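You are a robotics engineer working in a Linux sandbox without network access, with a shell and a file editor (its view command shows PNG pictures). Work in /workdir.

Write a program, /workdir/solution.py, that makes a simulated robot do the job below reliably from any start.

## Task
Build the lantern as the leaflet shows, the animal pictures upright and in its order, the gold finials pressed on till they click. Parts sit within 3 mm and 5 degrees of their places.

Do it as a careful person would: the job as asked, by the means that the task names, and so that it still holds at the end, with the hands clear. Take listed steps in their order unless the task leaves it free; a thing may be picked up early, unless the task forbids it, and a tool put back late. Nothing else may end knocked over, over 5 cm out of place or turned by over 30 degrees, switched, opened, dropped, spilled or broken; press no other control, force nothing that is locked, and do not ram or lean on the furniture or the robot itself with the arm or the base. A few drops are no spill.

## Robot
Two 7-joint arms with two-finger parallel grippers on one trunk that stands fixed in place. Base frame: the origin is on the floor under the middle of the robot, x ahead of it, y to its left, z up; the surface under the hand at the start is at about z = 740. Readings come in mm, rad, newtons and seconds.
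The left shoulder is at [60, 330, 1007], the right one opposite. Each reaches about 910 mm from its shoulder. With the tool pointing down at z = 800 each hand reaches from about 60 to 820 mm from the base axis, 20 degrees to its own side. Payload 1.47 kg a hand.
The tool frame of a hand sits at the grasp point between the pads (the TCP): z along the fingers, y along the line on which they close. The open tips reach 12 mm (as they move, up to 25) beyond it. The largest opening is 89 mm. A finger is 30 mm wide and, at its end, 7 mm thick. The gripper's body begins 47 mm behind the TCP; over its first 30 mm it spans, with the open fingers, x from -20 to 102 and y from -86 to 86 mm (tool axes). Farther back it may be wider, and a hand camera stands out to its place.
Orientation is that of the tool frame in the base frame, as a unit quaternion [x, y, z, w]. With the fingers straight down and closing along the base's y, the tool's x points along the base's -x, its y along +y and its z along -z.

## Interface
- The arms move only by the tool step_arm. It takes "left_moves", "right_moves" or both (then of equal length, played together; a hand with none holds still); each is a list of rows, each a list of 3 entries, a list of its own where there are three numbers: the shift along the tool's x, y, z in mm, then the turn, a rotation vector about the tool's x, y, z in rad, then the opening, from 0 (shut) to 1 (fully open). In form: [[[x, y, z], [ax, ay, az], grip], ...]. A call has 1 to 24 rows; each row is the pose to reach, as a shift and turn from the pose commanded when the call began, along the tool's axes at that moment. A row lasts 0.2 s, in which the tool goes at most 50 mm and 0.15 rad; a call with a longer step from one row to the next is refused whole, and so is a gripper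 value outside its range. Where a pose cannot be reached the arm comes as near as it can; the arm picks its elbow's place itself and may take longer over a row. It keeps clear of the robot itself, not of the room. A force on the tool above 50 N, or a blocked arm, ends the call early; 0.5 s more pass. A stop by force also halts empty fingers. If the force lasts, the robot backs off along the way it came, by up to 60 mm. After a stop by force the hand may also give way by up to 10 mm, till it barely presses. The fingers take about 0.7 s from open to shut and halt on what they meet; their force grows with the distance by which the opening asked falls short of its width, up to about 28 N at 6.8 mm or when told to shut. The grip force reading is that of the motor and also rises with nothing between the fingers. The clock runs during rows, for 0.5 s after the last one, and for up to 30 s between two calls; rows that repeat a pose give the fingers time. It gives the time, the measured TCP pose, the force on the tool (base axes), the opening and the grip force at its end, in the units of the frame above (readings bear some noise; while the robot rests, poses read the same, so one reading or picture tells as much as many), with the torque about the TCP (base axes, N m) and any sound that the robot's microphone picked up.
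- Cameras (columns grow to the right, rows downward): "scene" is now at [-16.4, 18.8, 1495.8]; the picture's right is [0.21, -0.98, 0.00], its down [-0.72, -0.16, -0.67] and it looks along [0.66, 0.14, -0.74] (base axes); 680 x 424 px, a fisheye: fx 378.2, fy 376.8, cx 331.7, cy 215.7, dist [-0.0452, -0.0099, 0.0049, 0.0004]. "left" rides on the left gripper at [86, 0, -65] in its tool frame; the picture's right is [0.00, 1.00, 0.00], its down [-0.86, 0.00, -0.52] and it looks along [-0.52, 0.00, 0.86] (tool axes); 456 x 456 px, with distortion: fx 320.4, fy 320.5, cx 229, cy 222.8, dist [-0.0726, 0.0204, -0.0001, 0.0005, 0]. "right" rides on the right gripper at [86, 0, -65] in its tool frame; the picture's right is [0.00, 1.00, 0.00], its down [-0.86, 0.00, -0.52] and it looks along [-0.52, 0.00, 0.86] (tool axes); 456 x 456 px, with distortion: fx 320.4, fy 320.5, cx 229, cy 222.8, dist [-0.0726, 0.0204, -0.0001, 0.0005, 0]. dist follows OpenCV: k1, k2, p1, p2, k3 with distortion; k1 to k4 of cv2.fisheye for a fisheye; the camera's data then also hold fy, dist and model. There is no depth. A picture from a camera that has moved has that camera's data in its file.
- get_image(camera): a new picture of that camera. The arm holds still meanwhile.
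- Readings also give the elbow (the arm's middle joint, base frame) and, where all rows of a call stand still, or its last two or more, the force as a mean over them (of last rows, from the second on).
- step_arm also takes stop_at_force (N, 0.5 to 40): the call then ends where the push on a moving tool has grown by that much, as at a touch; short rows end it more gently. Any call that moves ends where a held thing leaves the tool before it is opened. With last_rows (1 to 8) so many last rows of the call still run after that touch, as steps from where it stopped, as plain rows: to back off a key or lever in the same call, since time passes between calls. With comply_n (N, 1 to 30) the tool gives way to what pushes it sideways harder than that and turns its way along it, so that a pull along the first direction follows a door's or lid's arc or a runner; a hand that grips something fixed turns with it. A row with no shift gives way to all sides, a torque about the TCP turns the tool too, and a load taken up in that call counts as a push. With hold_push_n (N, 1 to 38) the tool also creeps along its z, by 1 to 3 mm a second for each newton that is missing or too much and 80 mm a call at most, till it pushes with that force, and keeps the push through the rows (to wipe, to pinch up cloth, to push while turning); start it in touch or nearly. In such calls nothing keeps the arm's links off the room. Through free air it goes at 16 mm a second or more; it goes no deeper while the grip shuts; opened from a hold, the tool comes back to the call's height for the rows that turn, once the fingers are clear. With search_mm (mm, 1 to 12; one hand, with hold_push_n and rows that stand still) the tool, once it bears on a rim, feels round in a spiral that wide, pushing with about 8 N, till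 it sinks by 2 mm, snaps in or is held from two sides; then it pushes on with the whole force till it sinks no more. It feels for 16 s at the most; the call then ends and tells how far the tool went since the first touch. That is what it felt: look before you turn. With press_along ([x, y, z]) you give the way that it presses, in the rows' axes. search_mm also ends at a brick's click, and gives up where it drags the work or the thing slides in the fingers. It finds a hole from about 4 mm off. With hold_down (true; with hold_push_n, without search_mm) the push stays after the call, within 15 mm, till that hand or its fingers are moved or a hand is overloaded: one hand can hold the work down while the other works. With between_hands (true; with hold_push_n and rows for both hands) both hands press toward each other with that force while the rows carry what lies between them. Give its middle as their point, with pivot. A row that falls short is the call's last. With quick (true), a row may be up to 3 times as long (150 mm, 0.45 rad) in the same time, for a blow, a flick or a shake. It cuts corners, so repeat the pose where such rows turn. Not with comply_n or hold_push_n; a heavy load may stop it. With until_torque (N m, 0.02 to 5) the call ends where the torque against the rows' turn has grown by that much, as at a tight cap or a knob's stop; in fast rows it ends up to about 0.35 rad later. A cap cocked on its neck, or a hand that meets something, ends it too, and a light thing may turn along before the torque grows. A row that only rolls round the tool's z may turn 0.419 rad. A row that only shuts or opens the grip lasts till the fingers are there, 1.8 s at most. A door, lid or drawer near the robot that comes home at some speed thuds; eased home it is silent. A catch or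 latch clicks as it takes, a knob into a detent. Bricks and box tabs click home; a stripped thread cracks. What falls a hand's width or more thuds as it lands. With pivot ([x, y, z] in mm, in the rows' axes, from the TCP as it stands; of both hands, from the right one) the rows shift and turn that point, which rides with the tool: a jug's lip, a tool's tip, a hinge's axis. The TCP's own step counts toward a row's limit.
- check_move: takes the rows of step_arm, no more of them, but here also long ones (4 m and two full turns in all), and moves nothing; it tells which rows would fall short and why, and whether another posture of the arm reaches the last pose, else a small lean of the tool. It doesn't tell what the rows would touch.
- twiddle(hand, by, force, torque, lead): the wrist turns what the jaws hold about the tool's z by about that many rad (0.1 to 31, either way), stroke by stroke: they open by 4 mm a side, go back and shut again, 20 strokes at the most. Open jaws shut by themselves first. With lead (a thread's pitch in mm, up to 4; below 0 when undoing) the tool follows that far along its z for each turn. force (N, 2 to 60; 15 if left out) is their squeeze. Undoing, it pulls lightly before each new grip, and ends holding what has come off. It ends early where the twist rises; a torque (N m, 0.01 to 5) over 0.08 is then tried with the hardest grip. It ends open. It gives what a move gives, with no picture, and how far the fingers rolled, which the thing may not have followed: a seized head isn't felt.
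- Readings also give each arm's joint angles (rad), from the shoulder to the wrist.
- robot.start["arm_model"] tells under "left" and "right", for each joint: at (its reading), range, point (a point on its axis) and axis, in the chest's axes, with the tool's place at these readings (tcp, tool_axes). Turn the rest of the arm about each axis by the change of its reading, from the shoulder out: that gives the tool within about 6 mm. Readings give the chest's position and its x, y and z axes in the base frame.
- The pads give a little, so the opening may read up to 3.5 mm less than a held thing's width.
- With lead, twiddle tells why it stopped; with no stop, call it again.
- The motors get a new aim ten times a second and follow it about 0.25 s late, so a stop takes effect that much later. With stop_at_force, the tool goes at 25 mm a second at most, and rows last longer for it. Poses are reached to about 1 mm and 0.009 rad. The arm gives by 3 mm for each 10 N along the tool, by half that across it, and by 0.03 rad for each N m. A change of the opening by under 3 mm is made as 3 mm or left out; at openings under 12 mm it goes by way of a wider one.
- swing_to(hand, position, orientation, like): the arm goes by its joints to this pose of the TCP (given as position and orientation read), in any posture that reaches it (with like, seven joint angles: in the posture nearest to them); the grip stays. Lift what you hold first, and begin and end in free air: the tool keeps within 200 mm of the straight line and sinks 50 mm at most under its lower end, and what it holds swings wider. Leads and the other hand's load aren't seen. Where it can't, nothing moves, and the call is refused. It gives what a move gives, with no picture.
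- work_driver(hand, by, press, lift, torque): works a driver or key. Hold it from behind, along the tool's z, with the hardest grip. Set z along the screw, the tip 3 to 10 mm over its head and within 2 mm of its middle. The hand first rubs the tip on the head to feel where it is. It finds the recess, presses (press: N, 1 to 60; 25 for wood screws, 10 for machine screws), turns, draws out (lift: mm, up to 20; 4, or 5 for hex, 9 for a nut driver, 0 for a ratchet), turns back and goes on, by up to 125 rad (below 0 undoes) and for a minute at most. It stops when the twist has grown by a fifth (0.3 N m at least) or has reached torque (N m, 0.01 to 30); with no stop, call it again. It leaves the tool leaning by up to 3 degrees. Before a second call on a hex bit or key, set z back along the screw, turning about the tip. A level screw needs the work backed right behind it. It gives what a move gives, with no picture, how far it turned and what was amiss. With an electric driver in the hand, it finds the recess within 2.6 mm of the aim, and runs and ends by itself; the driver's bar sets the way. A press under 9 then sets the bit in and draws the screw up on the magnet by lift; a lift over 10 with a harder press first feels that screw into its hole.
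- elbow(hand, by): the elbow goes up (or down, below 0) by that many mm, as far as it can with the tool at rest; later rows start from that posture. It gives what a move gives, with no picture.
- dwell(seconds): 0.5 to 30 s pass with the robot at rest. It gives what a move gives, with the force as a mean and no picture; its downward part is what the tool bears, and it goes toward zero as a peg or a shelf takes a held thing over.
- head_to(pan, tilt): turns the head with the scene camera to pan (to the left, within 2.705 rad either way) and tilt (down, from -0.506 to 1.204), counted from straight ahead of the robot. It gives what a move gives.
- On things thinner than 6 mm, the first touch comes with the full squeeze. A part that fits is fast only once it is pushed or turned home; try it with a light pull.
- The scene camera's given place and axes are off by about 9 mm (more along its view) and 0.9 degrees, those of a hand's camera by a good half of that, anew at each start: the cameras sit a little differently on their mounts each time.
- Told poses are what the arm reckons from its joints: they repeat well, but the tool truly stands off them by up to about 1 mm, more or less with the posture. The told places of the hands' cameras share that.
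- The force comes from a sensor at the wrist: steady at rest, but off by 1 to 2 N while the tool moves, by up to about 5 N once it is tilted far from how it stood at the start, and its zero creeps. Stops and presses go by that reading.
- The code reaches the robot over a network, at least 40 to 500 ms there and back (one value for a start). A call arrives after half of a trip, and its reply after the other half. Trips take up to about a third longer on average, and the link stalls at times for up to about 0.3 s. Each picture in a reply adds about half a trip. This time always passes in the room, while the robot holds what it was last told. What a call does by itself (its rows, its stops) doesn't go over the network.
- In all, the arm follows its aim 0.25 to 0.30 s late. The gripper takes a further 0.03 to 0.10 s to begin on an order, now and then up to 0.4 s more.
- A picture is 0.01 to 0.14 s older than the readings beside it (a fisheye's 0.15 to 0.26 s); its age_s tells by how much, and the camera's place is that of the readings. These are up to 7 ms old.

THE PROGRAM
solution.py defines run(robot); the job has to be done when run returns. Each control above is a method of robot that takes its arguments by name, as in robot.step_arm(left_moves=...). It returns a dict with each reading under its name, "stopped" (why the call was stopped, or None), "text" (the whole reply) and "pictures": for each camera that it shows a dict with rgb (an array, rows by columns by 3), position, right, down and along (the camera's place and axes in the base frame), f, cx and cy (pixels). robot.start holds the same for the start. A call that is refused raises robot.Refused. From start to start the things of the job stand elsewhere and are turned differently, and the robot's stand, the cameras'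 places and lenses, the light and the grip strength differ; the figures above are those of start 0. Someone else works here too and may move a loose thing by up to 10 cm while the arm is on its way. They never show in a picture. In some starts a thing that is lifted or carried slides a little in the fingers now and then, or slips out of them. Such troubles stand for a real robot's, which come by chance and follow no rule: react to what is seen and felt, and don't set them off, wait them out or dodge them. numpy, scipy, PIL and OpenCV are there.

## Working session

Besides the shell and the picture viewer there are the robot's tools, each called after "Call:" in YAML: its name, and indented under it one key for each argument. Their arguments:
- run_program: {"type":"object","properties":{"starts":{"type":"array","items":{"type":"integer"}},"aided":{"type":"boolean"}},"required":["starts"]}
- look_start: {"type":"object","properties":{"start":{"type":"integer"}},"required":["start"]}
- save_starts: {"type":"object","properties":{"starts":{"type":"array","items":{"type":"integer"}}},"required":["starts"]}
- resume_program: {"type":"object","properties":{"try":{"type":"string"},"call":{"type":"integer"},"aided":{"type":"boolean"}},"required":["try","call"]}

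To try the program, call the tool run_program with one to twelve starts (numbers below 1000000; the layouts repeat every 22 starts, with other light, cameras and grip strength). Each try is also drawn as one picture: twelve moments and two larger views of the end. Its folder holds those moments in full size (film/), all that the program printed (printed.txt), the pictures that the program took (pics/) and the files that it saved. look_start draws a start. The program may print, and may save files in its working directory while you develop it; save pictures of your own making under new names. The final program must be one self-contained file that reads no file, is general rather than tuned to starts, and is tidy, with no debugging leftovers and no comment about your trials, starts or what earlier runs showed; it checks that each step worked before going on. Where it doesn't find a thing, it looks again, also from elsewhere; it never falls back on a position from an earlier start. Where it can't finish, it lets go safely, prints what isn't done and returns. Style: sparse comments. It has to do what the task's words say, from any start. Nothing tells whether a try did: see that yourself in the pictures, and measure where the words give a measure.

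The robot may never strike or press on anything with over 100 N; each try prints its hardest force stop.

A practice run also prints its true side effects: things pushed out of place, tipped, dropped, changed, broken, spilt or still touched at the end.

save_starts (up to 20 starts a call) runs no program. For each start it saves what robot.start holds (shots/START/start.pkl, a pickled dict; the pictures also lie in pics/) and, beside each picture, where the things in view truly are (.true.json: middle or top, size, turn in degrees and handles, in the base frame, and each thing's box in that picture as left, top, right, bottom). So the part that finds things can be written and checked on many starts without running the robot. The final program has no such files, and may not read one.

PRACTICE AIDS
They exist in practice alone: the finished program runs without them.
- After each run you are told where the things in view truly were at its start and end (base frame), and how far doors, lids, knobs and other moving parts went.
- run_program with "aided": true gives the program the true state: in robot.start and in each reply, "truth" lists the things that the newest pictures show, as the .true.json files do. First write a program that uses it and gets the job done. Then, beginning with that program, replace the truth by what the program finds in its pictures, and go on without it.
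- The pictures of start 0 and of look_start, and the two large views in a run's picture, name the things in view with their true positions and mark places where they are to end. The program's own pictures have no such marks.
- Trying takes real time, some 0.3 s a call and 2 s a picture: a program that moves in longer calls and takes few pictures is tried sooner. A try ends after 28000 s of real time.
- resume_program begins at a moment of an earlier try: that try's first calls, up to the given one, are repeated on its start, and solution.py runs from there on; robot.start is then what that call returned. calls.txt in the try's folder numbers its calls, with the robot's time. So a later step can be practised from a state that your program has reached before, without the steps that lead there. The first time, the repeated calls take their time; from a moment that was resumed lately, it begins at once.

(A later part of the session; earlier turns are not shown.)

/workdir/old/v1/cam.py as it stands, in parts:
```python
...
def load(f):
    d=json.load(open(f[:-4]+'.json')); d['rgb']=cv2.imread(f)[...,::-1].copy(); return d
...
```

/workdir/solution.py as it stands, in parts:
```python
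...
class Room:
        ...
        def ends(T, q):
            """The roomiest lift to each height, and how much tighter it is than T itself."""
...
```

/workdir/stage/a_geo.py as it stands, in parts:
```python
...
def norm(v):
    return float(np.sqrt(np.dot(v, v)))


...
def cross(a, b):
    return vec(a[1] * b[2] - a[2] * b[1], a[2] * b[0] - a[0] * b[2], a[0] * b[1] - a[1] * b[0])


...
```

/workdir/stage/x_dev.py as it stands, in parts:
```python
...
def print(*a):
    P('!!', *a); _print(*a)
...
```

Call:
run_program:
  starts: [13202,13203,13204,13205,13206,13207,13208,13209,13210,13211,13212,13213]

```text
start 13202: the program ran to its end; ended at 1159 s after 604 calls; force stops 0; side effects: none; picture: runs/062_start13202/film.png
truly, at the start (base frame, mm): electric candle middle [532.0, -170.0, 778.0], turned -104.0 degrees; grooved post middle [687.0, 392.0, 828.0], turned -76.0 degrees; grooved post middle [699.0, 343.0, 828.0], turned -76.0 degrees; grooved post middle [711.0, 295.0, 828.0], turned -76.0 degrees; rabbit pane middle [621.0, 714.0, 794.0], turned -77.0 degrees; fret rail middle [383.0, -38.0, 751.0], turned 113.0 degrees; dog pane middle [649.0, 597.0, 794.0], turned -77.0 degrees; fret rail middle [353.0, -155.0, 751.0], turned -93.0 degrees; cat pane middle [628.0, -46.0, 794.0], turned -78.0 degrees; fret rail middle [520.0, 14.0, 751.0], turned 178.0 degrees; bear pane middle [652.0, -164.0, 794.0], turned -78.0 degrees; fret rail middle [737.0, 72.0, 751.0], turned -86.0 degrees; top frame middle [548.0, 392.0, 761.0], turned -87.0 degrees; lantern roof middle [457.0, 577.0, 770.0], turned 60.0 degrees; gold finial middle [748.0, -111.0, 749.0], turned -165.0 degrees; gold finial middle [622.0, 55.0, 749.0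], turned 2.0 degrees
truly, at the end (base frame, mm): grooved post middle [488.0, 148.0, 830.0], turned -180.0 degrees; grooved post middle [488.0, 252.0, 830.0], turned 179.0 degrees; grooved post middle [592.0, 148.0, 830.0], turned 180.0 degrees; grooved post middle [592.0, 252.0, 830.0], turned 180.0 degrees; rabbit pane middle [488.0, 200.0, 816.0], turned -90.0 degrees; fret rail middle [488.0, 200.0, 875.0], turned -90.0 degrees; cat pane middle [592.0, 200.0, 816.0], turned 90.0 degrees; top frame middle [540.0, 200.0, 892.0], turned 0.0 degrees; lantern roof middle [540.0, 199.0, 920.0], turned -1.0 degrees; gold finial middle [592.0, 252.0, 910.0], turned 150.0 degrees; gold finial middle [488.0, 148.0, 910.0], turned -136.0 degrees; gold finial middle [488.0, 252.0, 910.0], turned 152.0 degrees; gold finial middle [592.0, 148.0, 910.0], turned -90.0 degrees
finial: it lies otherwise than it seemed
finial: the fingers missed it
finial: it lies otherwise than it seemed
finial: it went astray
the lantern is built

start 13203: the program ran to its end; ended at 1449 s after 671 calls; force stops 0; side effects: none; picture: runs/062_start13203/film.png
truly, at the start (base frame, mm): electric candle middle [311.0, -202.0, 778.0], turned -8.0 degrees; grooved post middle [698.0, 324.0, 828.0], turned -90.0 degrees; grooved post middle [697.0, 274.0, 828.0], turned -90.0 degrees; grooved post middle [697.0, 224.0, 828.0], turned -90.0 degrees; grooved post middle [697.0, 174.0, 828.0], turned -90.0 degrees; rabbit pane middle [651.0, 586.0, 794.0], turned -103.0 degrees; fret rail middle [374.0, -22.0, 751.0], turned 80.0 degrees; dog pane middle [624.0, 469.0, 794.0], turned -103.0 degrees; fret rail middle [418.0, -210.0, 751.0], turned -98.0 degrees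; cat pane middle [724.0, -166.0, 794.0], turned -86.0 degrees; fret rail middle [473.0, -47.0, 751.0], turned 38.0 degrees; bear pane middle [731.0, -286.0, 794.0], turned -86.0 degrees; fret rail middle [588.0, -76.0, 751.0], turned -84.0 degrees; top frame middle [477.0, 298.0, 761.0], turned -75.0 degrees; lantern roof middle [457.0, 465.0, 770.0], turned 166.0 degrees; gold finial middle [661.0, 109.0, 749.0], turned -121.0 degrees
truly, at the end (base frame, mm): grooved post middle [488.0, 48.0, 830.0], turned 179.0 degrees; grooved post middle [488.0, 152.0, 830.0], turned -179.0 degrees; grooved post middle [592.0, 48.0, 830.0], turned 180.0 degrees; grooved post middle [592.0, 152.0, 830.0], turned 180.0 degrees; rabbit pane middle [488.0, 99.0, 816.0], turned -90.0 degrees; fret rail middle [488.0, 100.0, 875.0], turned -90.0 degrees; top frame middle [540.0, 100.0, 892.0], turned 180.0 degrees; lantern roof middle [539.0, 100.0, 919.0], turned 90.0 degrees; gold finial middle [488.0, 152.0, 910.0], turned 30.0 degrees; gold finial middle [592.0, 48.0, 910.0], turned -106.0 degrees; gold finial middle [488.0, 48.0, 910.0], turned -122.0 degrees; gold finial middle [592.0, 152.0, 910.0], turned 63.0 degrees
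finial: it lies otherwise than it seemed
finial: it went astray
the lantern is built

start 13204: the program ran to its end; ended at 1221 s after 594 calls; force stops 0; side effects: none; picture: runs/062_start13204/film.png
truly, at the start (base frame, mm): electric candle middle [613.0, 51.0, 778.0], turned 92.0 degrees; grooved post middle [685.0, 442.0, 828.0], turned -90.0 degrees; grooved post middle [685.0, 392.0, 828.0], turned -90.0 degrees; grooved post middle [686.0, 342.0, 828.0], turned -90.0 degrees; grooved post middle [686.0, 292.0, 828.0], turned -90.0 degrees; rabbit pane middle [643.0, 670.0, 794.0], turned -90.0 degrees; fret rail middle [711.0, 177.0, 751.0], turned -35.0 degrees; dog pane middle [643.0, 550.0, 794.0], turned -90.0 degrees; fret rail middle [352.0, -140.0, 751.0], turned 83.0 degrees; cat pane middle [658.0, -82.0, 794.0], turned -85.0 degrees; fret rail middle [448.0, 8.0, 751.0], turned 107.0 degrees; bear pane middle [669.0, -202.0, 794.0], turned -85.0 degrees; fret rail middle [518.0, -16.0, 751.0], turned -110.0 degrees; top frame middle [513.0, 432.0, 761.0], turned -82.0 degrees; lantern roof middle [479.0, 588.0, 770.0], turned 60.0 degrees; gold finial middle [535.0, -123.0, 749.0], turned 42.0 degrees
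truly, at the end (base frame, mm): grooved post middle [488.0, 148.0, 830.0], turned 180.0 degrees; grooved post middle [488.0, 252.0, 830.0], turned -180.0 degrees; grooved post middle [592.0, 148.0, 830.0], turned 180.0 degrees; grooved post middle [592.0, 252.0, 830.0], turned -180.0 degrees; rabbit pane middle [488.0, 200.0, 816.0], turned -90.0 degrees; fret rail middle [488.0, 200.0, 875.0], turned 90.0 degrees; top frame middle [540.0, 200.0, 892.0], turned 0.0 degrees; lantern roof middle [540.0, 200.0, 920.0], turned 0.0 degrees; gold finial middle [488.0, 148.0, 910.0], turned -135.0 degrees; gold finial middle [592.0, 252.0, 910.0], turned 46.0 degrees; gold finial middle [593.0, 148.0, 910.0], turned -75.0 degrees; gold finial middle [488.0, 252.0, 910.0], turned 124.0 degrees; frame rest middle [513.0, 432.0, 748.0], turned -82.0 degrees
the lantern is built

start 13205: the program ran to its end; ended at 1300 s after 630 calls; force stops 0; side effects: none; picture: runs/062_start13205/film.png
truly, at the start (base frame, mm): electric candle middle [701.0, 12.0, 778.0], turned 86.0 degrees; grooved post middle [705.0, 256.0, 828.0], turned -93.0 degrees; grooved post middle [703.0, 206.0, 828.0], turned -93.0 degrees; grooved post middle [700.0, 156.0, 828.0], turned -93.0 degrees; grooved post middle [698.0, 106.0, 828.0], turned -93.0 degrees; rabbit pane middle [615.0, 505.0, 794.0], turned -83.0 degrees; fret rail middle [292.0, -293.0, 751.0], turned -124.0 degrees; dog pane middle [630.0, 386.0, 794.0], turned -83.0 degrees; fret rail middle [581.0, -96.0, 751.0], turned -69.0 degrees; cat pane middle [718.0, -185.0, 794.0], turned -94.0 degrees; fret rail middle [386.0, 7.0, 751.0], turned 109.0 degrees; bear pane middle [710.0, -305.0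, 794.0], turned -94.0 degrees; fret rail middle [520.0, -183.0, 751.0], turned -154.0 degrees; top frame middle [535.0, 236.0, 761.0], turned -94.0 degrees; lantern roof middle [389.0, 457.0, 770.0], turned -167.0 degrees; gold finial middle [326.0, 163.0, 749.0], turned -36.0 degrees
truly, at the end (base frame, mm): grooved post middle [488.0, -2.0, 830.0], turned 180.0 degrees; grooved post middle [488.0, 102.0, 830.0], turned -179.0 degrees; grooved post middle [592.0, -2.0, 830.0], turned 180.0 degrees; grooved post middle [592.0, 102.0, 830.0], turned -180.0 degrees; rabbit pane middle [488.0, 50.0, 816.0], turned -90.0 degrees; cat pane middle [592.0, 50.0, 816.0], turned -90.0 degrees; fret rail middle [488.0, 50.0, 875.0], turned -90.0 degrees; top frame middle [540.0, 49.0, 892.0], turned 180.0 degrees; lantern roof middle [540.0, 49.0, 919.0], turned 180.0 degrees; gold finial middle [592.0, -2.0, 910.0], turned -30.0 degrees; gold finial middle [488.0, 102.0, 910.0], turned 125.0 degrees; gold finial middle [488.0, -2.0, 910.0], turned -135.0 degrees; gold finial middle [592.0, 102.0, 910.0], turned 61.0 degrees
rail: the fingers missed it
rail: it went astray
the lantern is built

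start 13206: the program ran to its end; ended at 1192 s after 609 calls; force stops 0; side effects: none; picture: runs/062_start13206/film.png
truly, at the start (base frame, mm): electric candle middle [616.0, 11.0, 778.0], turned 173.0 degrees; grooved post middle [687.0, 397.0, 828.0], turned -95.0 degrees; grooved post middle [683.0, 347.0, 828.0], turned -95.0 degrees; grooved post middle [678.0, 298.0, 828.0], turned -95.0 degrees; grooved post middle [673.0, 248.0, 828.0], turned -95.0 degrees; rabbit pane middle [618.0, 637.0, 794.0], turned -88.0 degrees; fret rail middle [614.0, -350.0, 751.0], turned -16.0 degrees; dog pane middle [621.0, 517.0, 794.0], turned -88.0 degrees; fret rail middle [487.0, -113.0, 751.0], turned -100.0 degrees; cat pane middle [703.0, -67.0, 794.0], turned -97.0 degrees; fret rail middle [427.0, -38.0, 751.0], turned -61.0 degrees; bear pane middle [688.0, -186.0, 794.0], turned -97.0 degrees; fret rail middle [510.0, -205.0, 751.0], turned -147.0 degrees; top frame middle [445.0, 361.0, 761.0], turned -117.0 degrees; lantern roof middle [526.0, 591.0, 770.0], turned -76.0 degrees; gold finial middle [538.0, 29.0, 749.0], turned -121.0 degrees
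truly, at the end (base frame, mm): grooved post middle [488.0, 98.0, 830.0], turned 180.0 degrees; grooved post middle [488.0, 202.0, 830.0], turned 180.0 degrees; grooved post middle [592.0, 98.0, 830.0], turned -180.0 degrees; grooved post middle [592.0, 202.0, 830.0], turned 180.0 degrees; rabbit pane middle [488.0, 150.0, 816.0], turned -90.0 degrees; fret rail middle [488.0, 149.0, 875.0], turned -90.0 degrees; top frame middle [540.0, 150.0, 892.0], turned 180.0 degrees; lantern roof middle [540.0, 149.0, 919.0], turned -90.0 degrees; gold finial middle [488.0, 202.0, 910.0], turned 150.0 degrees; gold finial middle [488.0, 98.0, 910.0], turned -135.0 degrees; gold finial middle [592.0, 202.0, 910.0], turned 30.0 degrees; gold finial middle [592.0, 98.0, 910.0], turned -106.0 degrees; frame rest middle [444.0, 362.0, 748.0], turned -117.0 degrees
finial: it lies otherwise than it seemed
the lantern is built

start 13207: the program ran to its end; ended at 1175 s after 615 calls; force stops 0; side effects: none; picture: runs/062_start13207/film.png
truly, at the start (base frame, mm): electric candle middle [598.0, 5.0, 778.0], turned 122.0 degrees; grooved post middle [671.0, 368.0, 828.0], turned -87.0 degrees; grooved post middle [674.0, 318.0, 828.0], turned -87.0 degrees; grooved post middle [677.0, 268.0, 828.0], turned -87.0 degrees; grooved post middle [680.0, 218.0, 828.0], turned -87.0 degrees; rabbit pane middle [656.0, 607.0, 794.0], turned -96.0 degrees; fret rail middle [393.0, 16.0, 751.0], turned 24.0 degrees; dog pane middle [644.0, 487.0, 794.0], turned -96.0 degrees; fret rail middle [727.0, -108.0, 751.0], turned -82.0 degrees; cat pane middle [638.0, -101.0, 794.0], turned -99.0 degrees; fret rail middle [719.0, 120.0, 751.0], turned -157.0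 degrees; bear pane middle [618.0, -219.0, 794.0], turned -99.0 degrees; fret rail middle [462.0, -126.0, 751.0], turned -30.0 degrees; top frame middle [454.0, 351.0, 761.0], turned -104.0 degrees; lantern roof middle [411.0, 573.0, 770.0], turned 148.0 degrees; gold finial middle [758.0, 58.0, 749.0], turned 45.0 degrees
truly, at the end (base frame, mm): grooved post middle [488.0, 98.0, 830.0], turned -180.0 degrees; grooved post middle [488.0, 202.0, 830.0], turned -180.0 degrees; grooved post middle [592.0, 98.0, 830.0], turned -180.0 degrees; grooved post middle [592.0, 202.0, 830.0], turned -180.0 degrees; rabbit pane middle [488.0, 150.0, 816.0], turned -90.0 degrees; cat pane middle [592.0, 150.0, 816.0], turned -90.0 degrees; fret rail middle [488.0, 150.0, 875.0], turned -91.0 degrees; top frame middle [540.0, 150.0, 892.0], turned 180.0 degrees; lantern roof middle [540.0, 150.0, 920.0], turned 90.0 degrees; gold finial middle [488.0, 98.0, 910.0], turned -146.0 degrees; gold finial middle [489.0, 202.0, 910.0], turned 118.0 degrees; gold finial middle [592.0, 98.0, 910.0], turned -75.0 degrees; gold finial middle [592.0, 202.0, 910.0], turned 30.0 degrees; frame rest middle [453.0, 351.0, 748.0], turned -104.0 degrees
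finial: it lies otherwise than it seemed
finial: it lies otherwise than it seemed
finial: it had to be fetched out to get a better grip
finial: it lies otherwise than it seemed
the lantern is built

start 13208: the program ran to its end; ended at 1251 s after 648 calls; force stops 0; side effects: none; picture: runs/062_start13208/film.png
truly, at the start (base frame, mm): electric candle middle [726.0, -118.0, 778.0], turned 12.0 degrees; grooved post middle [726.0, 393.0, 828.0], turned -105.0 degrees; grooved post middle [713.0, 345.0, 828.0], turned -105.0 degrees; grooved post middle [700.0, 296.0, 828.0], turned -105.0 degrees; grooved post middle [687.0, 248.0, 828.0], turned -105.0 degrees; rabbit pane middle [636.0, 629.0, 794.0], turned -81.0 degrees; fret rail middle [802.0, -184.0, 751.0], turned 72.0 degrees; dog pane middle [654.0, 510.0, 794.0], turned -81.0 degrees; fret rail middle [581.0, -246.0, 751.0], turned 179.0 degrees; cat pane middle [647.0, -31.0, 794.0], turned -104.0 degrees; fret rail middle [354.0, 135.0, 751.0], turned -94.0 degrees; bear pane middle [617.0, -147.0, 794.0], turned -104.0 degrees; fret rail middle [487.0, -204.0, 751.0], turned 106.0 degrees; top frame middle [526.0, 350.0, 761.0], turned -108.0 degrees; lantern roof middle [507.0, 515.0, 770.0], turned 167.0 degrees; gold finial middle [501.0, -310.0, 749.0], turned 44.0 degrees
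truly, at the end (base frame, mm): grooved post middle [488.0, 98.0, 830.0], turned 180.0 degrees; grooved post middle [488.0, 202.0, 830.0], turned -180.0 degrees; grooved post middle [592.0, 98.0, 830.0], turned 180.0 degrees; grooved post middle [592.0, 202.0, 830.0], turned -180.0 degrees; rabbit pane middle [488.0, 149.0, 816.0], turned -89.0 degrees; fret rail middle [488.0, 149.0, 875.0], turned 90.0 degrees; top frame middle [540.0, 150.0, 892.0], turned 0.0 degrees; lantern roof middle [541.0, 150.0, 920.0], turned 90.0 degrees; gold finial middle [592.0, 202.0, 910.0], turned 62.0 degrees; gold finial middle [488.0, 98.0, 910.0], turned -123.0 degrees; gold finial middle [488.0, 202.0, 910.0], turned 117.0 degrees; gold finial middle [592.0, 98.0, 910.0], turned -72.0 degrees
rail: the fingers missed it
rail: it went astray
the lantern is built

start 13209: the program ran to its end; ended at 1333 s after 654 calls; force stops 0; side effects: none; picture: runs/062_start13209/film.png
truly, at the start (base frame, mm): electric candle middle [430.0, -212.0, 778.0], turned -99.0 degrees; grooved post middle [751.0, 362.0, 828.0], turned -97.0 degrees; grooved post middle [745.0, 313.0, 828.0], turned -97.0 degrees; grooved post middle [740.0, 263.0, 828.0], turned -97.0 degrees; grooved post middle [734.0, 214.0, 828.0], turned -97.0 degrees; rabbit pane middle [660.0, 641.0, 794.0], turned -93.0 degrees; fret rail middle [571.0, -122.0, 751.0], turned -71.0 degrees; dog pane middle [654.0, 521.0, 794.0], turned -93.0 degrees; fret rail middle [641.0, -155.0, 751.0], turned -89.0 degrees; cat pane middle [731.0, -89.0, 794.0], turned -75.0 degrees; fret rail middle [739.0, 107.0, 751.0], turned -46.0 degrees; bear pane middle [762.0, -205.0, 794.0], turned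 -75.0 degrees; fret rail middle [524.0, -182.0, 751.0], turned 92.0 degrees; top frame middle [501.0, 365.0, 761.0], turned -75.0 degrees; lantern roof middle [408.0, 530.0, 770.0], turned 66.0 degrees; gold finial middle [633.0, -342.0, 749.0], turned -173.0 degrees
truly, at the end (base frame, mm): grooved post middle [538.0, 98.0, 830.0], turned -90.0 degrees; grooved post middle [538.0, 202.0, 830.0], turned -180.0 degrees; grooved post middle [642.0, 202.0, 830.0], turned 180.0 degrees; grooved post middle [642.0, 98.0, 830.0], turned -180.0 degrees; rabbit pane middle [538.0, 150.0, 816.0], turned -90.0 degrees; fret rail middle [538.0, 150.0, 875.0], turned 90.0 degrees; top frame middle [590.0, 150.0, 892.0], turned 0.0 degrees; lantern roof middle [590.0, 150.0, 920.0], turned -1.0 degrees; gold finial middle [642.0, 202.0, 910.0], turned 75.0 degrees; gold finial middle [538.0, 98.0, 910.0], turned -135.0 degrees; gold finial middle [642.0, 98.0, 910.0], turned -89.0 degrees; gold finial middle [538.0, 202.0, 910.0], turned 117.0 degrees
candle: no room for the left arm
finial: it lies otherwise than it seemed
the lantern is built

start 13210: the program ran to its end; ended at 1202 s after 590 calls; force stops 0; side effects: none; picture: runs/062_start13210/film.png
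truly, at the start (base frame, mm): electric candle middle [529.0, 25.0, 778.0], turned -8.0 degrees; grooved post middle [680.0, 435.0, 828.0], turned -90.0 degrees; grooved post middle [680.0, 385.0, 828.0], turned -90.0 degrees; grooved post middle [680.0, 335.0, 828.0], turned -90.0 degrees; grooved post middle [680.0, 285.0, 828.0], turned -90.0 degrees; rabbit pane middle [634.0, 707.0, 794.0], turned -81.0 degrees; fret rail middle [378.0, -4.0, 751.0], turned 72.0 degrees; dog pane middle [652.0, 589.0, 794.0], turned -81.0 degrees; fret rail middle [385.0, -112.0, 751.0], turned -27.0 degrees; cat pane middle [697.0, -59.0, 794.0], turned -90.0 degrees; fret rail middle [683.0, 72.0, 751.0], turned 68.0 degrees; bear pane middle [698.0, -179.0, 794.0], turned -90.0 degrees; fret rail middle [475.0, -29.0, 751.0], turned 166.0 degrees; top frame middle [446.0, 401.0, 761.0], turned -83.0 degrees; lantern roof middle [797.0, 344.0, 770.0], turned 161.0 degrees; gold finial middle [563.0, -176.0, 749.0], turned 58.0 degrees
truly, at the end (base frame, mm): grooved post middle [488.0, 148.0, 830.0], turned 180.0 degrees; grooved post middle [488.0, 252.0, 830.0], turned -180.0 degrees; grooved post middle [592.0, 148.0, 830.0], turned 180.0 degrees; rabbit pane middle [488.0, 200.0, 816.0], turned -90.0 degrees; dog pane middle [541.0, 148.0, 816.0], turned 0.0 degrees; fret rail middle [488.0, 200.0, 875.0], turned 90.0 degrees; top frame middle [540.0, 200.0, 892.0], turned 0.0 degrees; lantern roof middle [540.0, 200.0, 920.0], turned 180.0 degrees; gold finial middle [592.0, 148.0, 910.0], turned -91.0 degrees; gold finial middle [592.0, 252.0, 910.0], turned 60.0 degrees; gold finial middle [488.0, 252.0, 910.0], turned 120.0 degrees; gold finial middle [488.0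, 148.0, 910.0], turned -90.0 degrees; frame rest middle [447.0, 401.0, 748.0], turned -82.0 degrees
the lantern is built

start 13211: the program ran to its end; ended at 1504 s after 682 calls; force stops 0; side effects: none; picture: runs/062_start13211/film.png
truly, at the start (base frame, mm): electric candle middle [750.0, 160.0, 778.0], turned 81.0 degrees; grooved post middle [750.0, 387.0, 828.0], turned -95.0 degrees; grooved post middle [746.0, 337.0, 828.0], turned -95.0 degrees; grooved post middle [742.0, 287.0, 828.0], turned -95.0 degrees; grooved post middle [738.0, 238.0, 828.0], turned -95.0 degrees; rabbit pane middle [678.0, 645.0, 794.0], turned -82.0 degrees; fret rail middle [817.0, -236.0, 751.0], turned 142.0 degrees; dog pane middle [694.0, 526.0, 794.0], turned -82.0 degrees; fret rail middle [483.0, -258.0, 751.0], turned -27.0 degrees; cat pane middle [704.0, -122.0, 794.0], turned -105.0 degrees; fret rail middle [789.0, -46.0, 751.0], turned 66.0 degrees; bear pane middle [672.0, -238.0, 794.0], turned -105.0 degrees; fret rail middle [491.0, -42.0, 751.0], turned 126.0 degrees; top frame middle [483.0, 347.0, 761.0], turned -84.0 degrees; lantern roof middle [577.0, 478.0, 770.0], turned 89.0 degrees; gold finial middle [711.0, 93.0, 749.0], turned 168.0 degrees
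truly, at the end (base frame, mm): grooved post middle [538.0, 98.0, 830.0], turned -90.0 degrees; grooved post middle [538.0, 202.0, 830.0], turned -180.0 degrees; grooved post middle [642.0, 202.0, 830.0], turned -180.0 degrees; grooved post middle [642.0, 98.0, 830.0], turned 180.0 degrees; rabbit pane middle [538.0, 150.0, 816.0], turned -90.0 degrees; cat pane middle [642.0, 149.0, 816.0], turned -90.0 degrees; fret rail middle [538.0, 150.0, 875.0], turned 90.0 degrees; top frame middle [590.0, 150.0, 892.0], turned 0.0 degrees; lantern roof middle [591.0, 150.0, 920.0], turned 90.0 degrees; gold finial middle [538.0, 98.0, 910.0], turned -120.0 degrees; gold finial middle [538.0, 202.0, 910.0], turned 150.0 degrees; gold finial middle [642.0, 202.0, 910.0], turned 105.0 degrees; gold finial middle [642.0, 98.0, 910.0], turned -73.0 degrees
finial: it lies otherwise than it seemed
finial: it lies otherwise than it seemed
finial: it lies otherwise than it seemed
finial: no grip reaches it
finial: no grip reaches it
finial: it had to be fetched out to get a better grip
finial: it lies otherwise than it seemed
the lantern is built

start 13212: the program ran to its end; ended at 1207 s after 625 calls; force stops 0; side effects: none; picture: runs/062_start13212/film.png
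truly, at the start (base frame, mm): electric candle middle [533.0, -188.0, 778.0], turned -28.0 degrees; grooved post middle [731.0, 378.0, 828.0], turned -95.0 degrees; grooved post middle [727.0, 328.0, 828.0], turned -95.0 degrees; grooved post middle [723.0, 278.0, 828.0], turned -95.0 degrees; grooved post middle [719.0, 228.0, 828.0], turned -95.0 degrees; rabbit pane middle [567.0, 656.0, 794.0], turned -92.0 degrees; fret rail middle [366.0, 103.0, 751.0], turned -27.0 degrees; dog pane middle [562.0, 536.0, 794.0], turned -92.0 degrees; fret rail middle [700.0, -232.0, 751.0], turned 82.0 degrees; cat pane middle [622.0, -1.0, 794.0], turned -89.0 degrees; fret rail middle [379.0, -196.0, 751.0], turned -2.0 degrees; bear pane middle [623.0, -121.0, 794.0], turned -89.0 degrees; fret rail middle [705.0, -54.0, 751.0], turned -125.0 degrees; top frame middle [433.0, 329.0, 761.0], turned -92.0 degrees; lantern roof middle [464.0, 496.0, 770.0], turned -87.0 degrees; gold finial middle [469.0, -179.0, 749.0], turned -6.0 degrees
truly, at the end (base frame, mm): grooved post middle [488.0, 98.0, 830.0], turned 180.0 degrees; grooved post middle [488.0, 202.0, 830.0], turned 180.0 degrees; grooved post middle [592.0, 98.0, 830.0], turned 180.0 degrees; grooved post middle [592.0, 202.0, 830.0], turned -180.0 degrees; rabbit pane middle [488.0, 149.0, 816.0], turned -89.0 degrees; cat pane middle [592.0, 150.0, 816.0], turned -90.0 degrees; fret rail middle [488.0, 150.0, 875.0], turned 91.0 degrees; top frame middle [540.0, 150.0, 892.0], turned 180.0 degrees; lantern roof middle [541.0, 150.0, 919.0], turned -90.0 degrees; gold finial middle [488.0, 202.0, 910.0], turned 123.0 degrees; gold finial middle [488.0, 98.0, 910.0], turned -119.0 degrees; gold finial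 middle [592.0, 202.0, 910.0], turned 61.0 degrees; gold finial middle [592.0, 98.0, 910.0], turned -73.0 degrees; frame rest middle [432.0, 329.0, 748.0], turned -92.0 degrees
finial: it lies otherwise than it seemed
the lantern is built

start 13213: the program ran to its end; ended at 1120 s after 575 calls; force stops 0; side effects: none; picture: runs/062_start13213/film.png
truly, at the start (base frame, mm): electric candle middle [726.0, 206.0, 778.0], turned 18.0 degrees; grooved post middle [725.0, 425.0, 828.0], turned -108.0 degrees; grooved post middle [710.0, 378.0, 828.0], turned -108.0 degrees; grooved post middle [694.0, 330.0, 828.0], turned -108.0 degrees; grooved post middle [679.0, 283.0, 828.0], turned -108.0 degrees; rabbit pane middle [636.0, 665.0, 794.0], turned -114.0 degrees; fret rail middle [482.0, -6.0, 751.0], turned 16.0 degrees; dog pane middle [588.0, 555.0, 794.0], turned -114.0 degrees; fret rail middle [742.0, 104.0, 751.0], turned -89.0 degrees; cat pane middle [663.0, -50.0, 794.0], turned -90.0 degrees; fret rail middle [420.0, -107.0, 751.0], turned 11.0 degrees; bear pane middle [663.0, -170.0, 794.0], turned -90.0 degrees; fret rail middle [591.0, 13.0, 751.0], turned -108.0 degrees; top frame middle [434.0, 387.0, 761.0], turned -99.0 degrees; lantern roof middle [396.0, 533.0, 770.0], turned -165.0 degrees; gold finial middle [369.0, 254.0, 749.0], turned -49.0 degrees
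truly, at the end (base frame, mm): grooved post middle [488.0, 148.0, 830.0], turned 179.0 degrees; grooved post middle [488.0, 252.0, 830.0], turned 180.0 degrees; grooved post middle [592.0, 148.0, 830.0], turned 180.0 degrees; grooved post middle [592.0, 252.0, 830.0], turned 180.0 degrees; rabbit pane middle [488.0, 200.0, 816.0], turned -90.0 degrees; dog pane middle [540.0, 147.0, 816.0], turned 0.0 degrees; fret rail middle [488.0, 200.0, 875.0], turned -90.0 degrees; top frame middle [540.0, 200.0, 892.0], turned 180.0 degrees; lantern roof middle [540.0, 199.0, 920.0], turned 180.0 degrees; gold finial middle [592.0, 252.0, 910.0], turned 30.0 degrees; gold finial middle [592.0, 148.0, 910.0], turned -75.0 degrees; gold finial middle [488.0, 252.0, 910.0], turned 136.0 degrees; gold finial middle [488.0, 148.0, 910.0], turned -90.0 degrees; frame rest middle [434.0, 387.0, 748.0], turned -99.0 degrees
finial: it lies otherwise than it seemed
the lantern is built
```

```bash
cd /workdir; md5sum solution.py old/v10/solution.py runs/062_start13213/solution.py; python3 - <<'EOF'
from PIL import Image, ImageDraw
import glob
runs = sorted(glob.glob('/workdir/runs/062_start*'))
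W = Image.new('RGB', (4 * 400, 3 * 400))
for k, r in enumerate(runs):
    f = sorted(glob.glob(r + '/film/*.png'))[-1]
    im = Image.open(f).convert('RGB')
    w, h = im.size
    if k == 0: print(im.size, f)
    c = im.crop((int(w * 0.32), int(h * 0.36), int(w * 0.32) + int(h * 0.42), int(h * 0.78))).resize((400, 400), Image.LANCZOS)
    c = c.point(lambda v: int(255 * (v / 255) ** 0.7))
    ImageDraw.Draw(c).text((4, 4), r.split('start')[-1], fill=(255, 255, 0))
    W.paste(c, (400 * (k % 4), 400 * (k // 4)))
W.save('/tmp/ends.png')
EOF
```

```text
e662574589bb194f4a1448389e12e9bb  solution.py
e662574589bb194f4a1448389e12e9bb  old/v10/solution.py
e662574589bb194f4a1448389e12e9bb  runs/062_start13213/solution.py
(640, 400) /workdir/runs/062_start13202/film/11_1159s.png
```

View /tmp/ends.png

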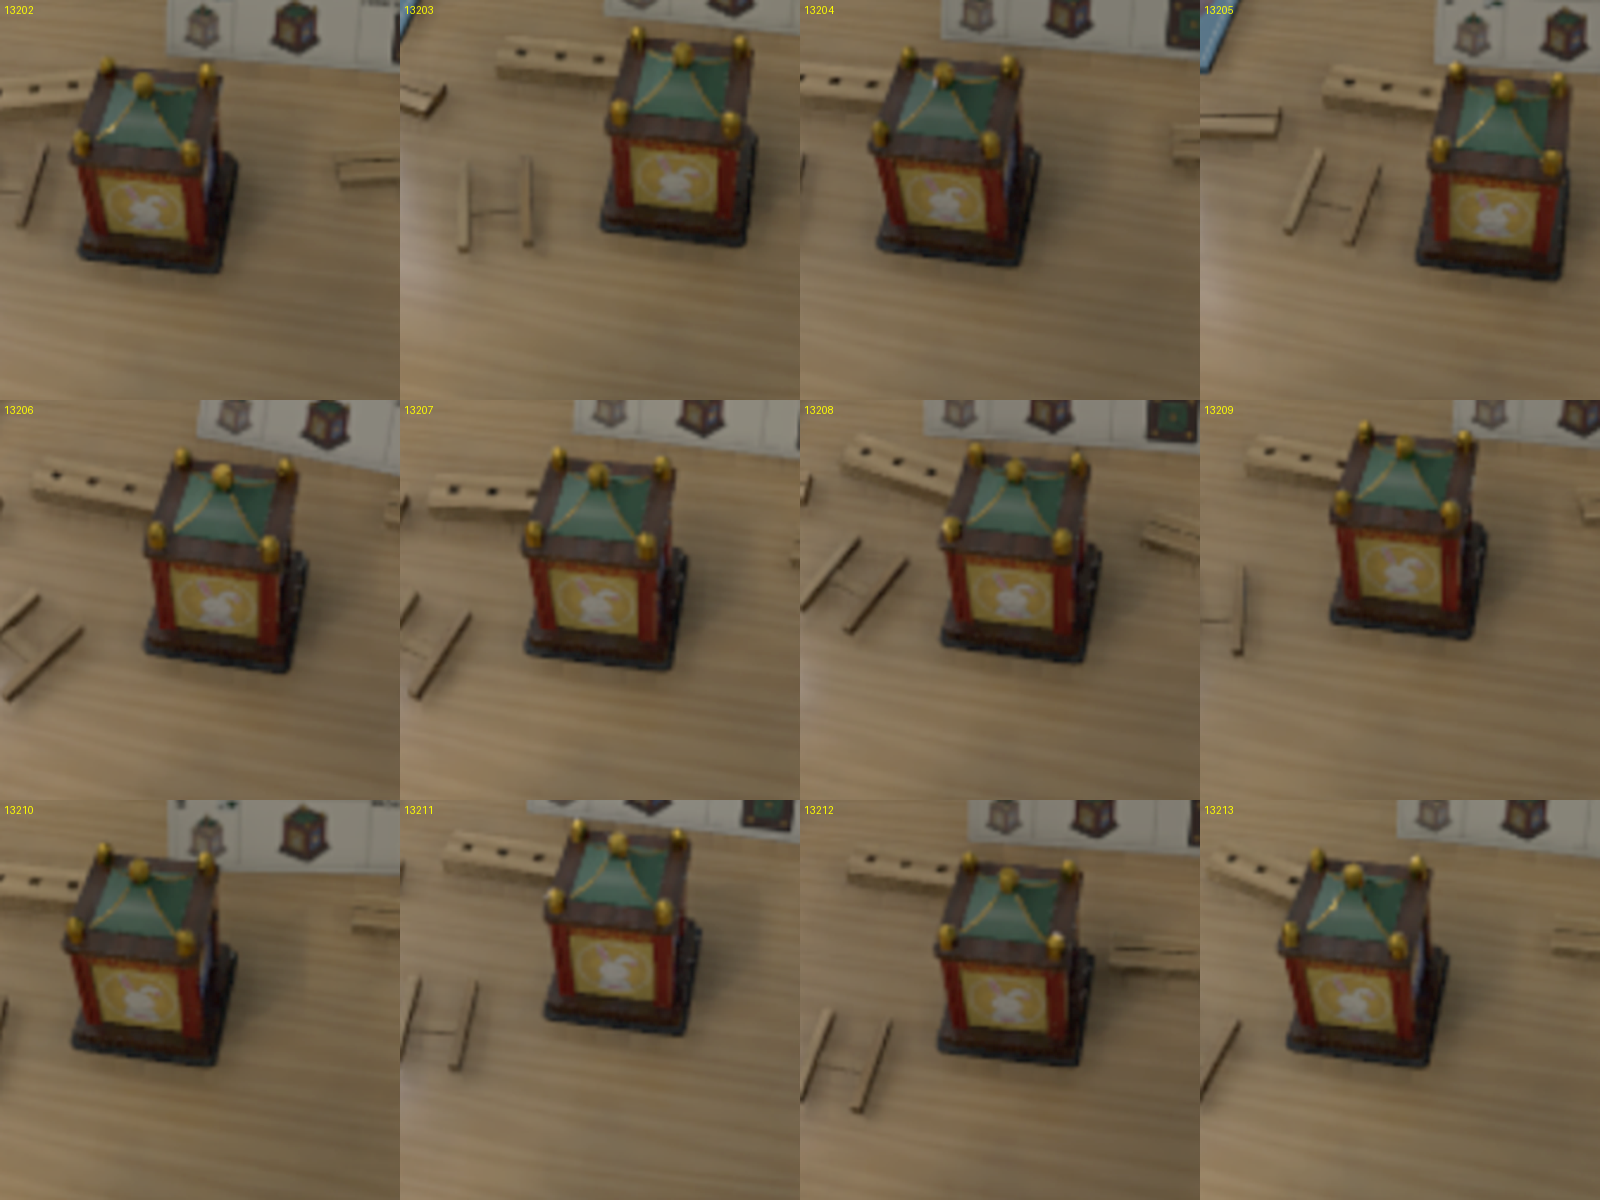

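```bash
cd /workdir; python3 - <<'EOF'
from PIL import Image, ImageDraw
import glob, json, os
import numpy as np
base = {13202:(540,200),13203:(540,100),13204:(540,200),13205:(540,50),13206:(540,150),13207:(540,150),13208:(540,150),
        13209:(590,150),13210:(540,200),13211:(590,150),13212:(540,150),13213:(540,200)}
import cv2
rows = []
for s, (bx, by) in base.items():
    r = 'runs/062_start%d' % s
    pics = sorted(glob.glob(r + '/pics/*.json'))
    pics = pics[len(pics) // 2:]
    tiles = []
    for n in ((-1, 0), (0, -1), (1, 0), (0, 1)):
        n = np.array([*n, 0.]); t = np.cross([0, 0, 1.], n); c = np.array([bx, by, 816.]) + 52 * n
        P = c + np.mgrid[46:-46:110j, -43:43:110j].transpose(1, 2, 0) @ np.array([[0, 0, 1.], t])
        best = (-1, np.zeros((110, 110, 3), np.uint8))
        for p in pics:
            j = json.load(open(p)); o = np.array(j['position']); A = np.array([j['right'], j['down'], j['along']])
            Q = (P - o) @ A.T
            if Q[..., 2].min() < 30: continue
            xy = Q[..., :2] / Q[..., 2:]; r2 = (xy ** 2).sum(-1, keepdims=True); k = j['dist']
            if j.get('model') == 'fisheye':
                th = np.arctan(np.sqrt(r2)); xy = xy * th / np.sqrt(r2) * (1 + k[0] * th ** 2 + k[1] * th ** 4)
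            else: xy = xy * (1 + k[0] * r2 + k[1] * r2 ** 2)
            uv = np.float32(xy * (j['f'], j.get('fy', j['f'])) + (j['cx'], j['cy']))
            if uv.min() < 0 or uv.max() > 455: continue
            im = cv2.remap(np.array(Image.open(p[:-5] + '.png').convert('RGB')), uv, None, cv2.INTER_LINEAR)
            area = cv2.contourArea(uv[[0, 0, -1, -1], [0, -1, -1, 0]])
            f = im.astype(float); sat = ((f.max(-1) - f.min(-1)) / (f.max(-1) + 20) > 0.25).mean()
            outside = (o - c) @ n > 0
            score = min(area, 6000) * sat ** 4 * (1 if outside else 0.25)
            if score > best[0]: best = (score, im)
        tiles.append(best[1])
    row = np.hstack(tiles); row = np.uint8(255 * (row / 255) ** 0.65)
    im = Image.fromarray(row); ImageDraw.Draw(im).text((2, 2), str(s), fill=(255, 255, 255)); rows.append(im)
W = Image.new('RGB', (3 * 455, 4 * 118))
for k, im in enumerate(rows): W.paste(im, (455 * (k % 3), 118 * (k // 3)))
W.save('/tmp/panes.png')
EOF
cat runs/062_start*/printed.txt | sort | uniq -c; grep -il thud runs/062_start*/*.txt
```

```text
      1 candle: no room for the left arm
      2 finial: it had to be fetched out to get a better grip
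     14 finial: it lies otherwise than it seemed
      2 finial: it went astray
      2 finial: no grip reaches it
      1 finial: the fingers missed it
      2 rail: it went astray
      2 rail: the fingers missed it
     12 the lantern is built
```

View /tmp/panes.png

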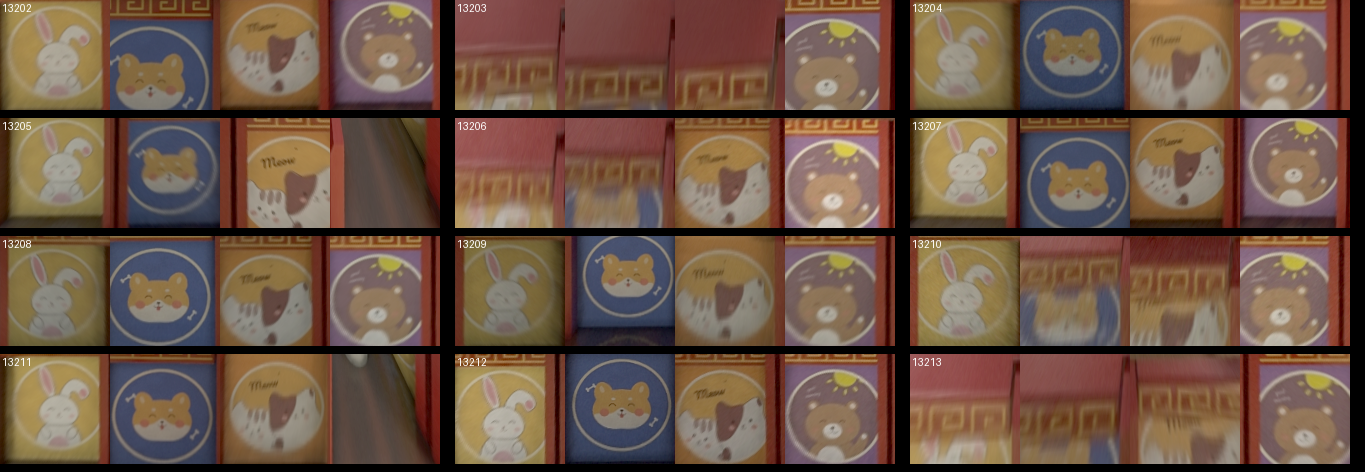

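```bash
cd /workdir; python3 - <<'EOF'
from PIL import Image, ImageDraw
import glob, json, cv2
import numpy as np
base = {13203:(540,100),13205:(540,50),13206:(540,150),13210:(540,200),13211:(590,150),13213:(540,200)}
W = Image.new('RGB', (4 * 345, 6 * 118))
for row, (s, (bx, by)) in enumerate(base.items()):
    pics = sorted(glob.glob('runs/062_start%d/pics/*.json' % s)); pics = pics[int(len(pics) * 0.55):]
    for col, n in enumerate(((-1, 0), (0, -1), (1, 0), (0, 1))):
        n = np.array([*n, 0.]); t = np.cross([0, 0, 1.], n); c = np.array([bx, by, 816.]) + 52 * n
        P = c + np.mgrid[46:-46:110j, -43:43:110j].transpose(1, 2, 0) @ np.array([[0, 0, 1.], t])
        found = []
        for p in pics:
            j = json.load(open(p)); o = np.array(j['position']); A = np.array([j['right'], j['down'], j['along']])
            Q = (P - o) @ A.T
            if Q[..., 2].min() < 30 or j.get('model') == 'fisheye': continue
            if abs((o - c) @ n) / np.linalg.norm(o - c) < 0.15: continue
            xy = Q[..., :2] / Q[..., 2:]; r2 = (xy ** 2).sum(-1, keepdims=True); k = j['dist']
            uv = np.float32(xy * (1 + k[0] * r2 + k[1] * r2 ** 2) * (j['f'], j.get('fy', j['f'])) + (j['cx'], j['cy']))
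            if uv.min() < -40 or uv.max() > 495: continue
            im = cv2.remap(np.array(Image.open(p[:-5] + '.png').convert('RGB')), uv, None, cv2.INTER_LINEAR)
            f = im.astype(float) + 8; red = (f[..., 0] > 1.55 * f[..., 1]) & (f[..., 1] < 1.3 * f[..., 2]) | (f[..., 0] > 2.2 * f[..., 1])
            sat = ((f.max(-1) - f.min(-1)) / (f.max(-1) + 20) > 0.2) & ~red
            detail = np.abs(cv2.Laplacian(cv2.GaussianBlur(np.log(f).mean(-1), (0, 0), 1.5), cv2.CV_64F))[sat].sum()
            found.append((detail * sat.mean() ** 2, im))
        for k, (_, im) in enumerate(sorted(found, key=lambda f: -f[0])[:3]):
            W.paste(Image.fromarray(np.uint8(255 * (im / 255) ** 0.65)), (345 * col + 111 * k, 118 * row))
    ImageDraw.Draw(W).text((2, 118 * row + 2), str(s), fill=(255, 255, 255))
W.save('/tmp/panes.png')

# first picture with open jaws from high up after the survey = the start of a search
tiles = []
for s in (13202, 13203, 13205, 13208):
    pics = sorted(glob.glob('runs/062_start%d/pics/*.json' % s))
    info = [(p, json.load(open(p))) for p in pics]
    hits = [i for i, (p, j) in enumerate(info) if i > 35 and j['position'][2] > 1120 and 'scene' not in p]
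    print(s, [(info[i][0][-14:-5], [round(v) for v in info[i][1]['position']]) for i in hits])
    calls = [l.split() for l in open('runs/062_start%d/calls.txt' % s) if l[0].isdigit()]
    g = [k for k, c in enumerate(calls) if c[3] == 'get_image']; g = [None] * (len(info) - len(g)) + g
    for i in hits[:1]: print('   ', ' '.join(c[3][:4] for c in calls[g[i - 3]:g[i] + 1]))
    tiles.append([info[k][0][:-5] + '.png' for k in range(hits[0] - 3, hits[0] + 2)] if hits else [])
W = Image.new('RGB', (5 * 300, 4 * 300))
for r, t in enumerate(tiles):
    for c, p in enumerate(t):
        im = Image.open(p).convert('RGB').resize((300, 300)).point(lambda v: int(255 * (v / 255) ** 0.7))
        ImageDraw.Draw(im).text((2, 2), p[14:19] + ' ' + p.split('/')[-1], fill=(255, 255, 0)); W.paste(im, (300 * c, 300 * r))
W.save('/tmp/astray.png')
EOF
```

```text
13202 [('/310_left', [597, 251, 1124]), ('533_right', [749, -112, 1161]), ('536_right', [705, 25, 1136])]
    get_ step swin step dwel get_ swin dwel get_ step step step step swin swin step dwel get_
13203 [('639_right', [249, -132, 1122]), ('645_right', [267, 96, 1135]), ('/653_left', [399, 552, 1191]), ('/656_left', [659, 523, 1191]), ('/659_left', [699, 192, 1190]), ('/663_left', [399, 172, 1191]), ('668_right', [410, -248, 1190]), ('672_right', [670, -228, 1190])]
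    get_ swin swin swin swin step step dwel get_ step swin step dwel get_ step step step step step swin swin swin swin swin step step dwel get_
13205 [('423_right', [207, -306, 1152]), ('428_right', [269, -150, 1136])]
    get_ step step step step step step dwel get_ step swin step step dwel get_ step swin swin swin swin step step dwel get_
13208 [('388_right', [557, -105, 1136])]
    get_ swin swin step dwel get_ swin swin swin swin step dwel get_ swin swin swin dwel get_
```

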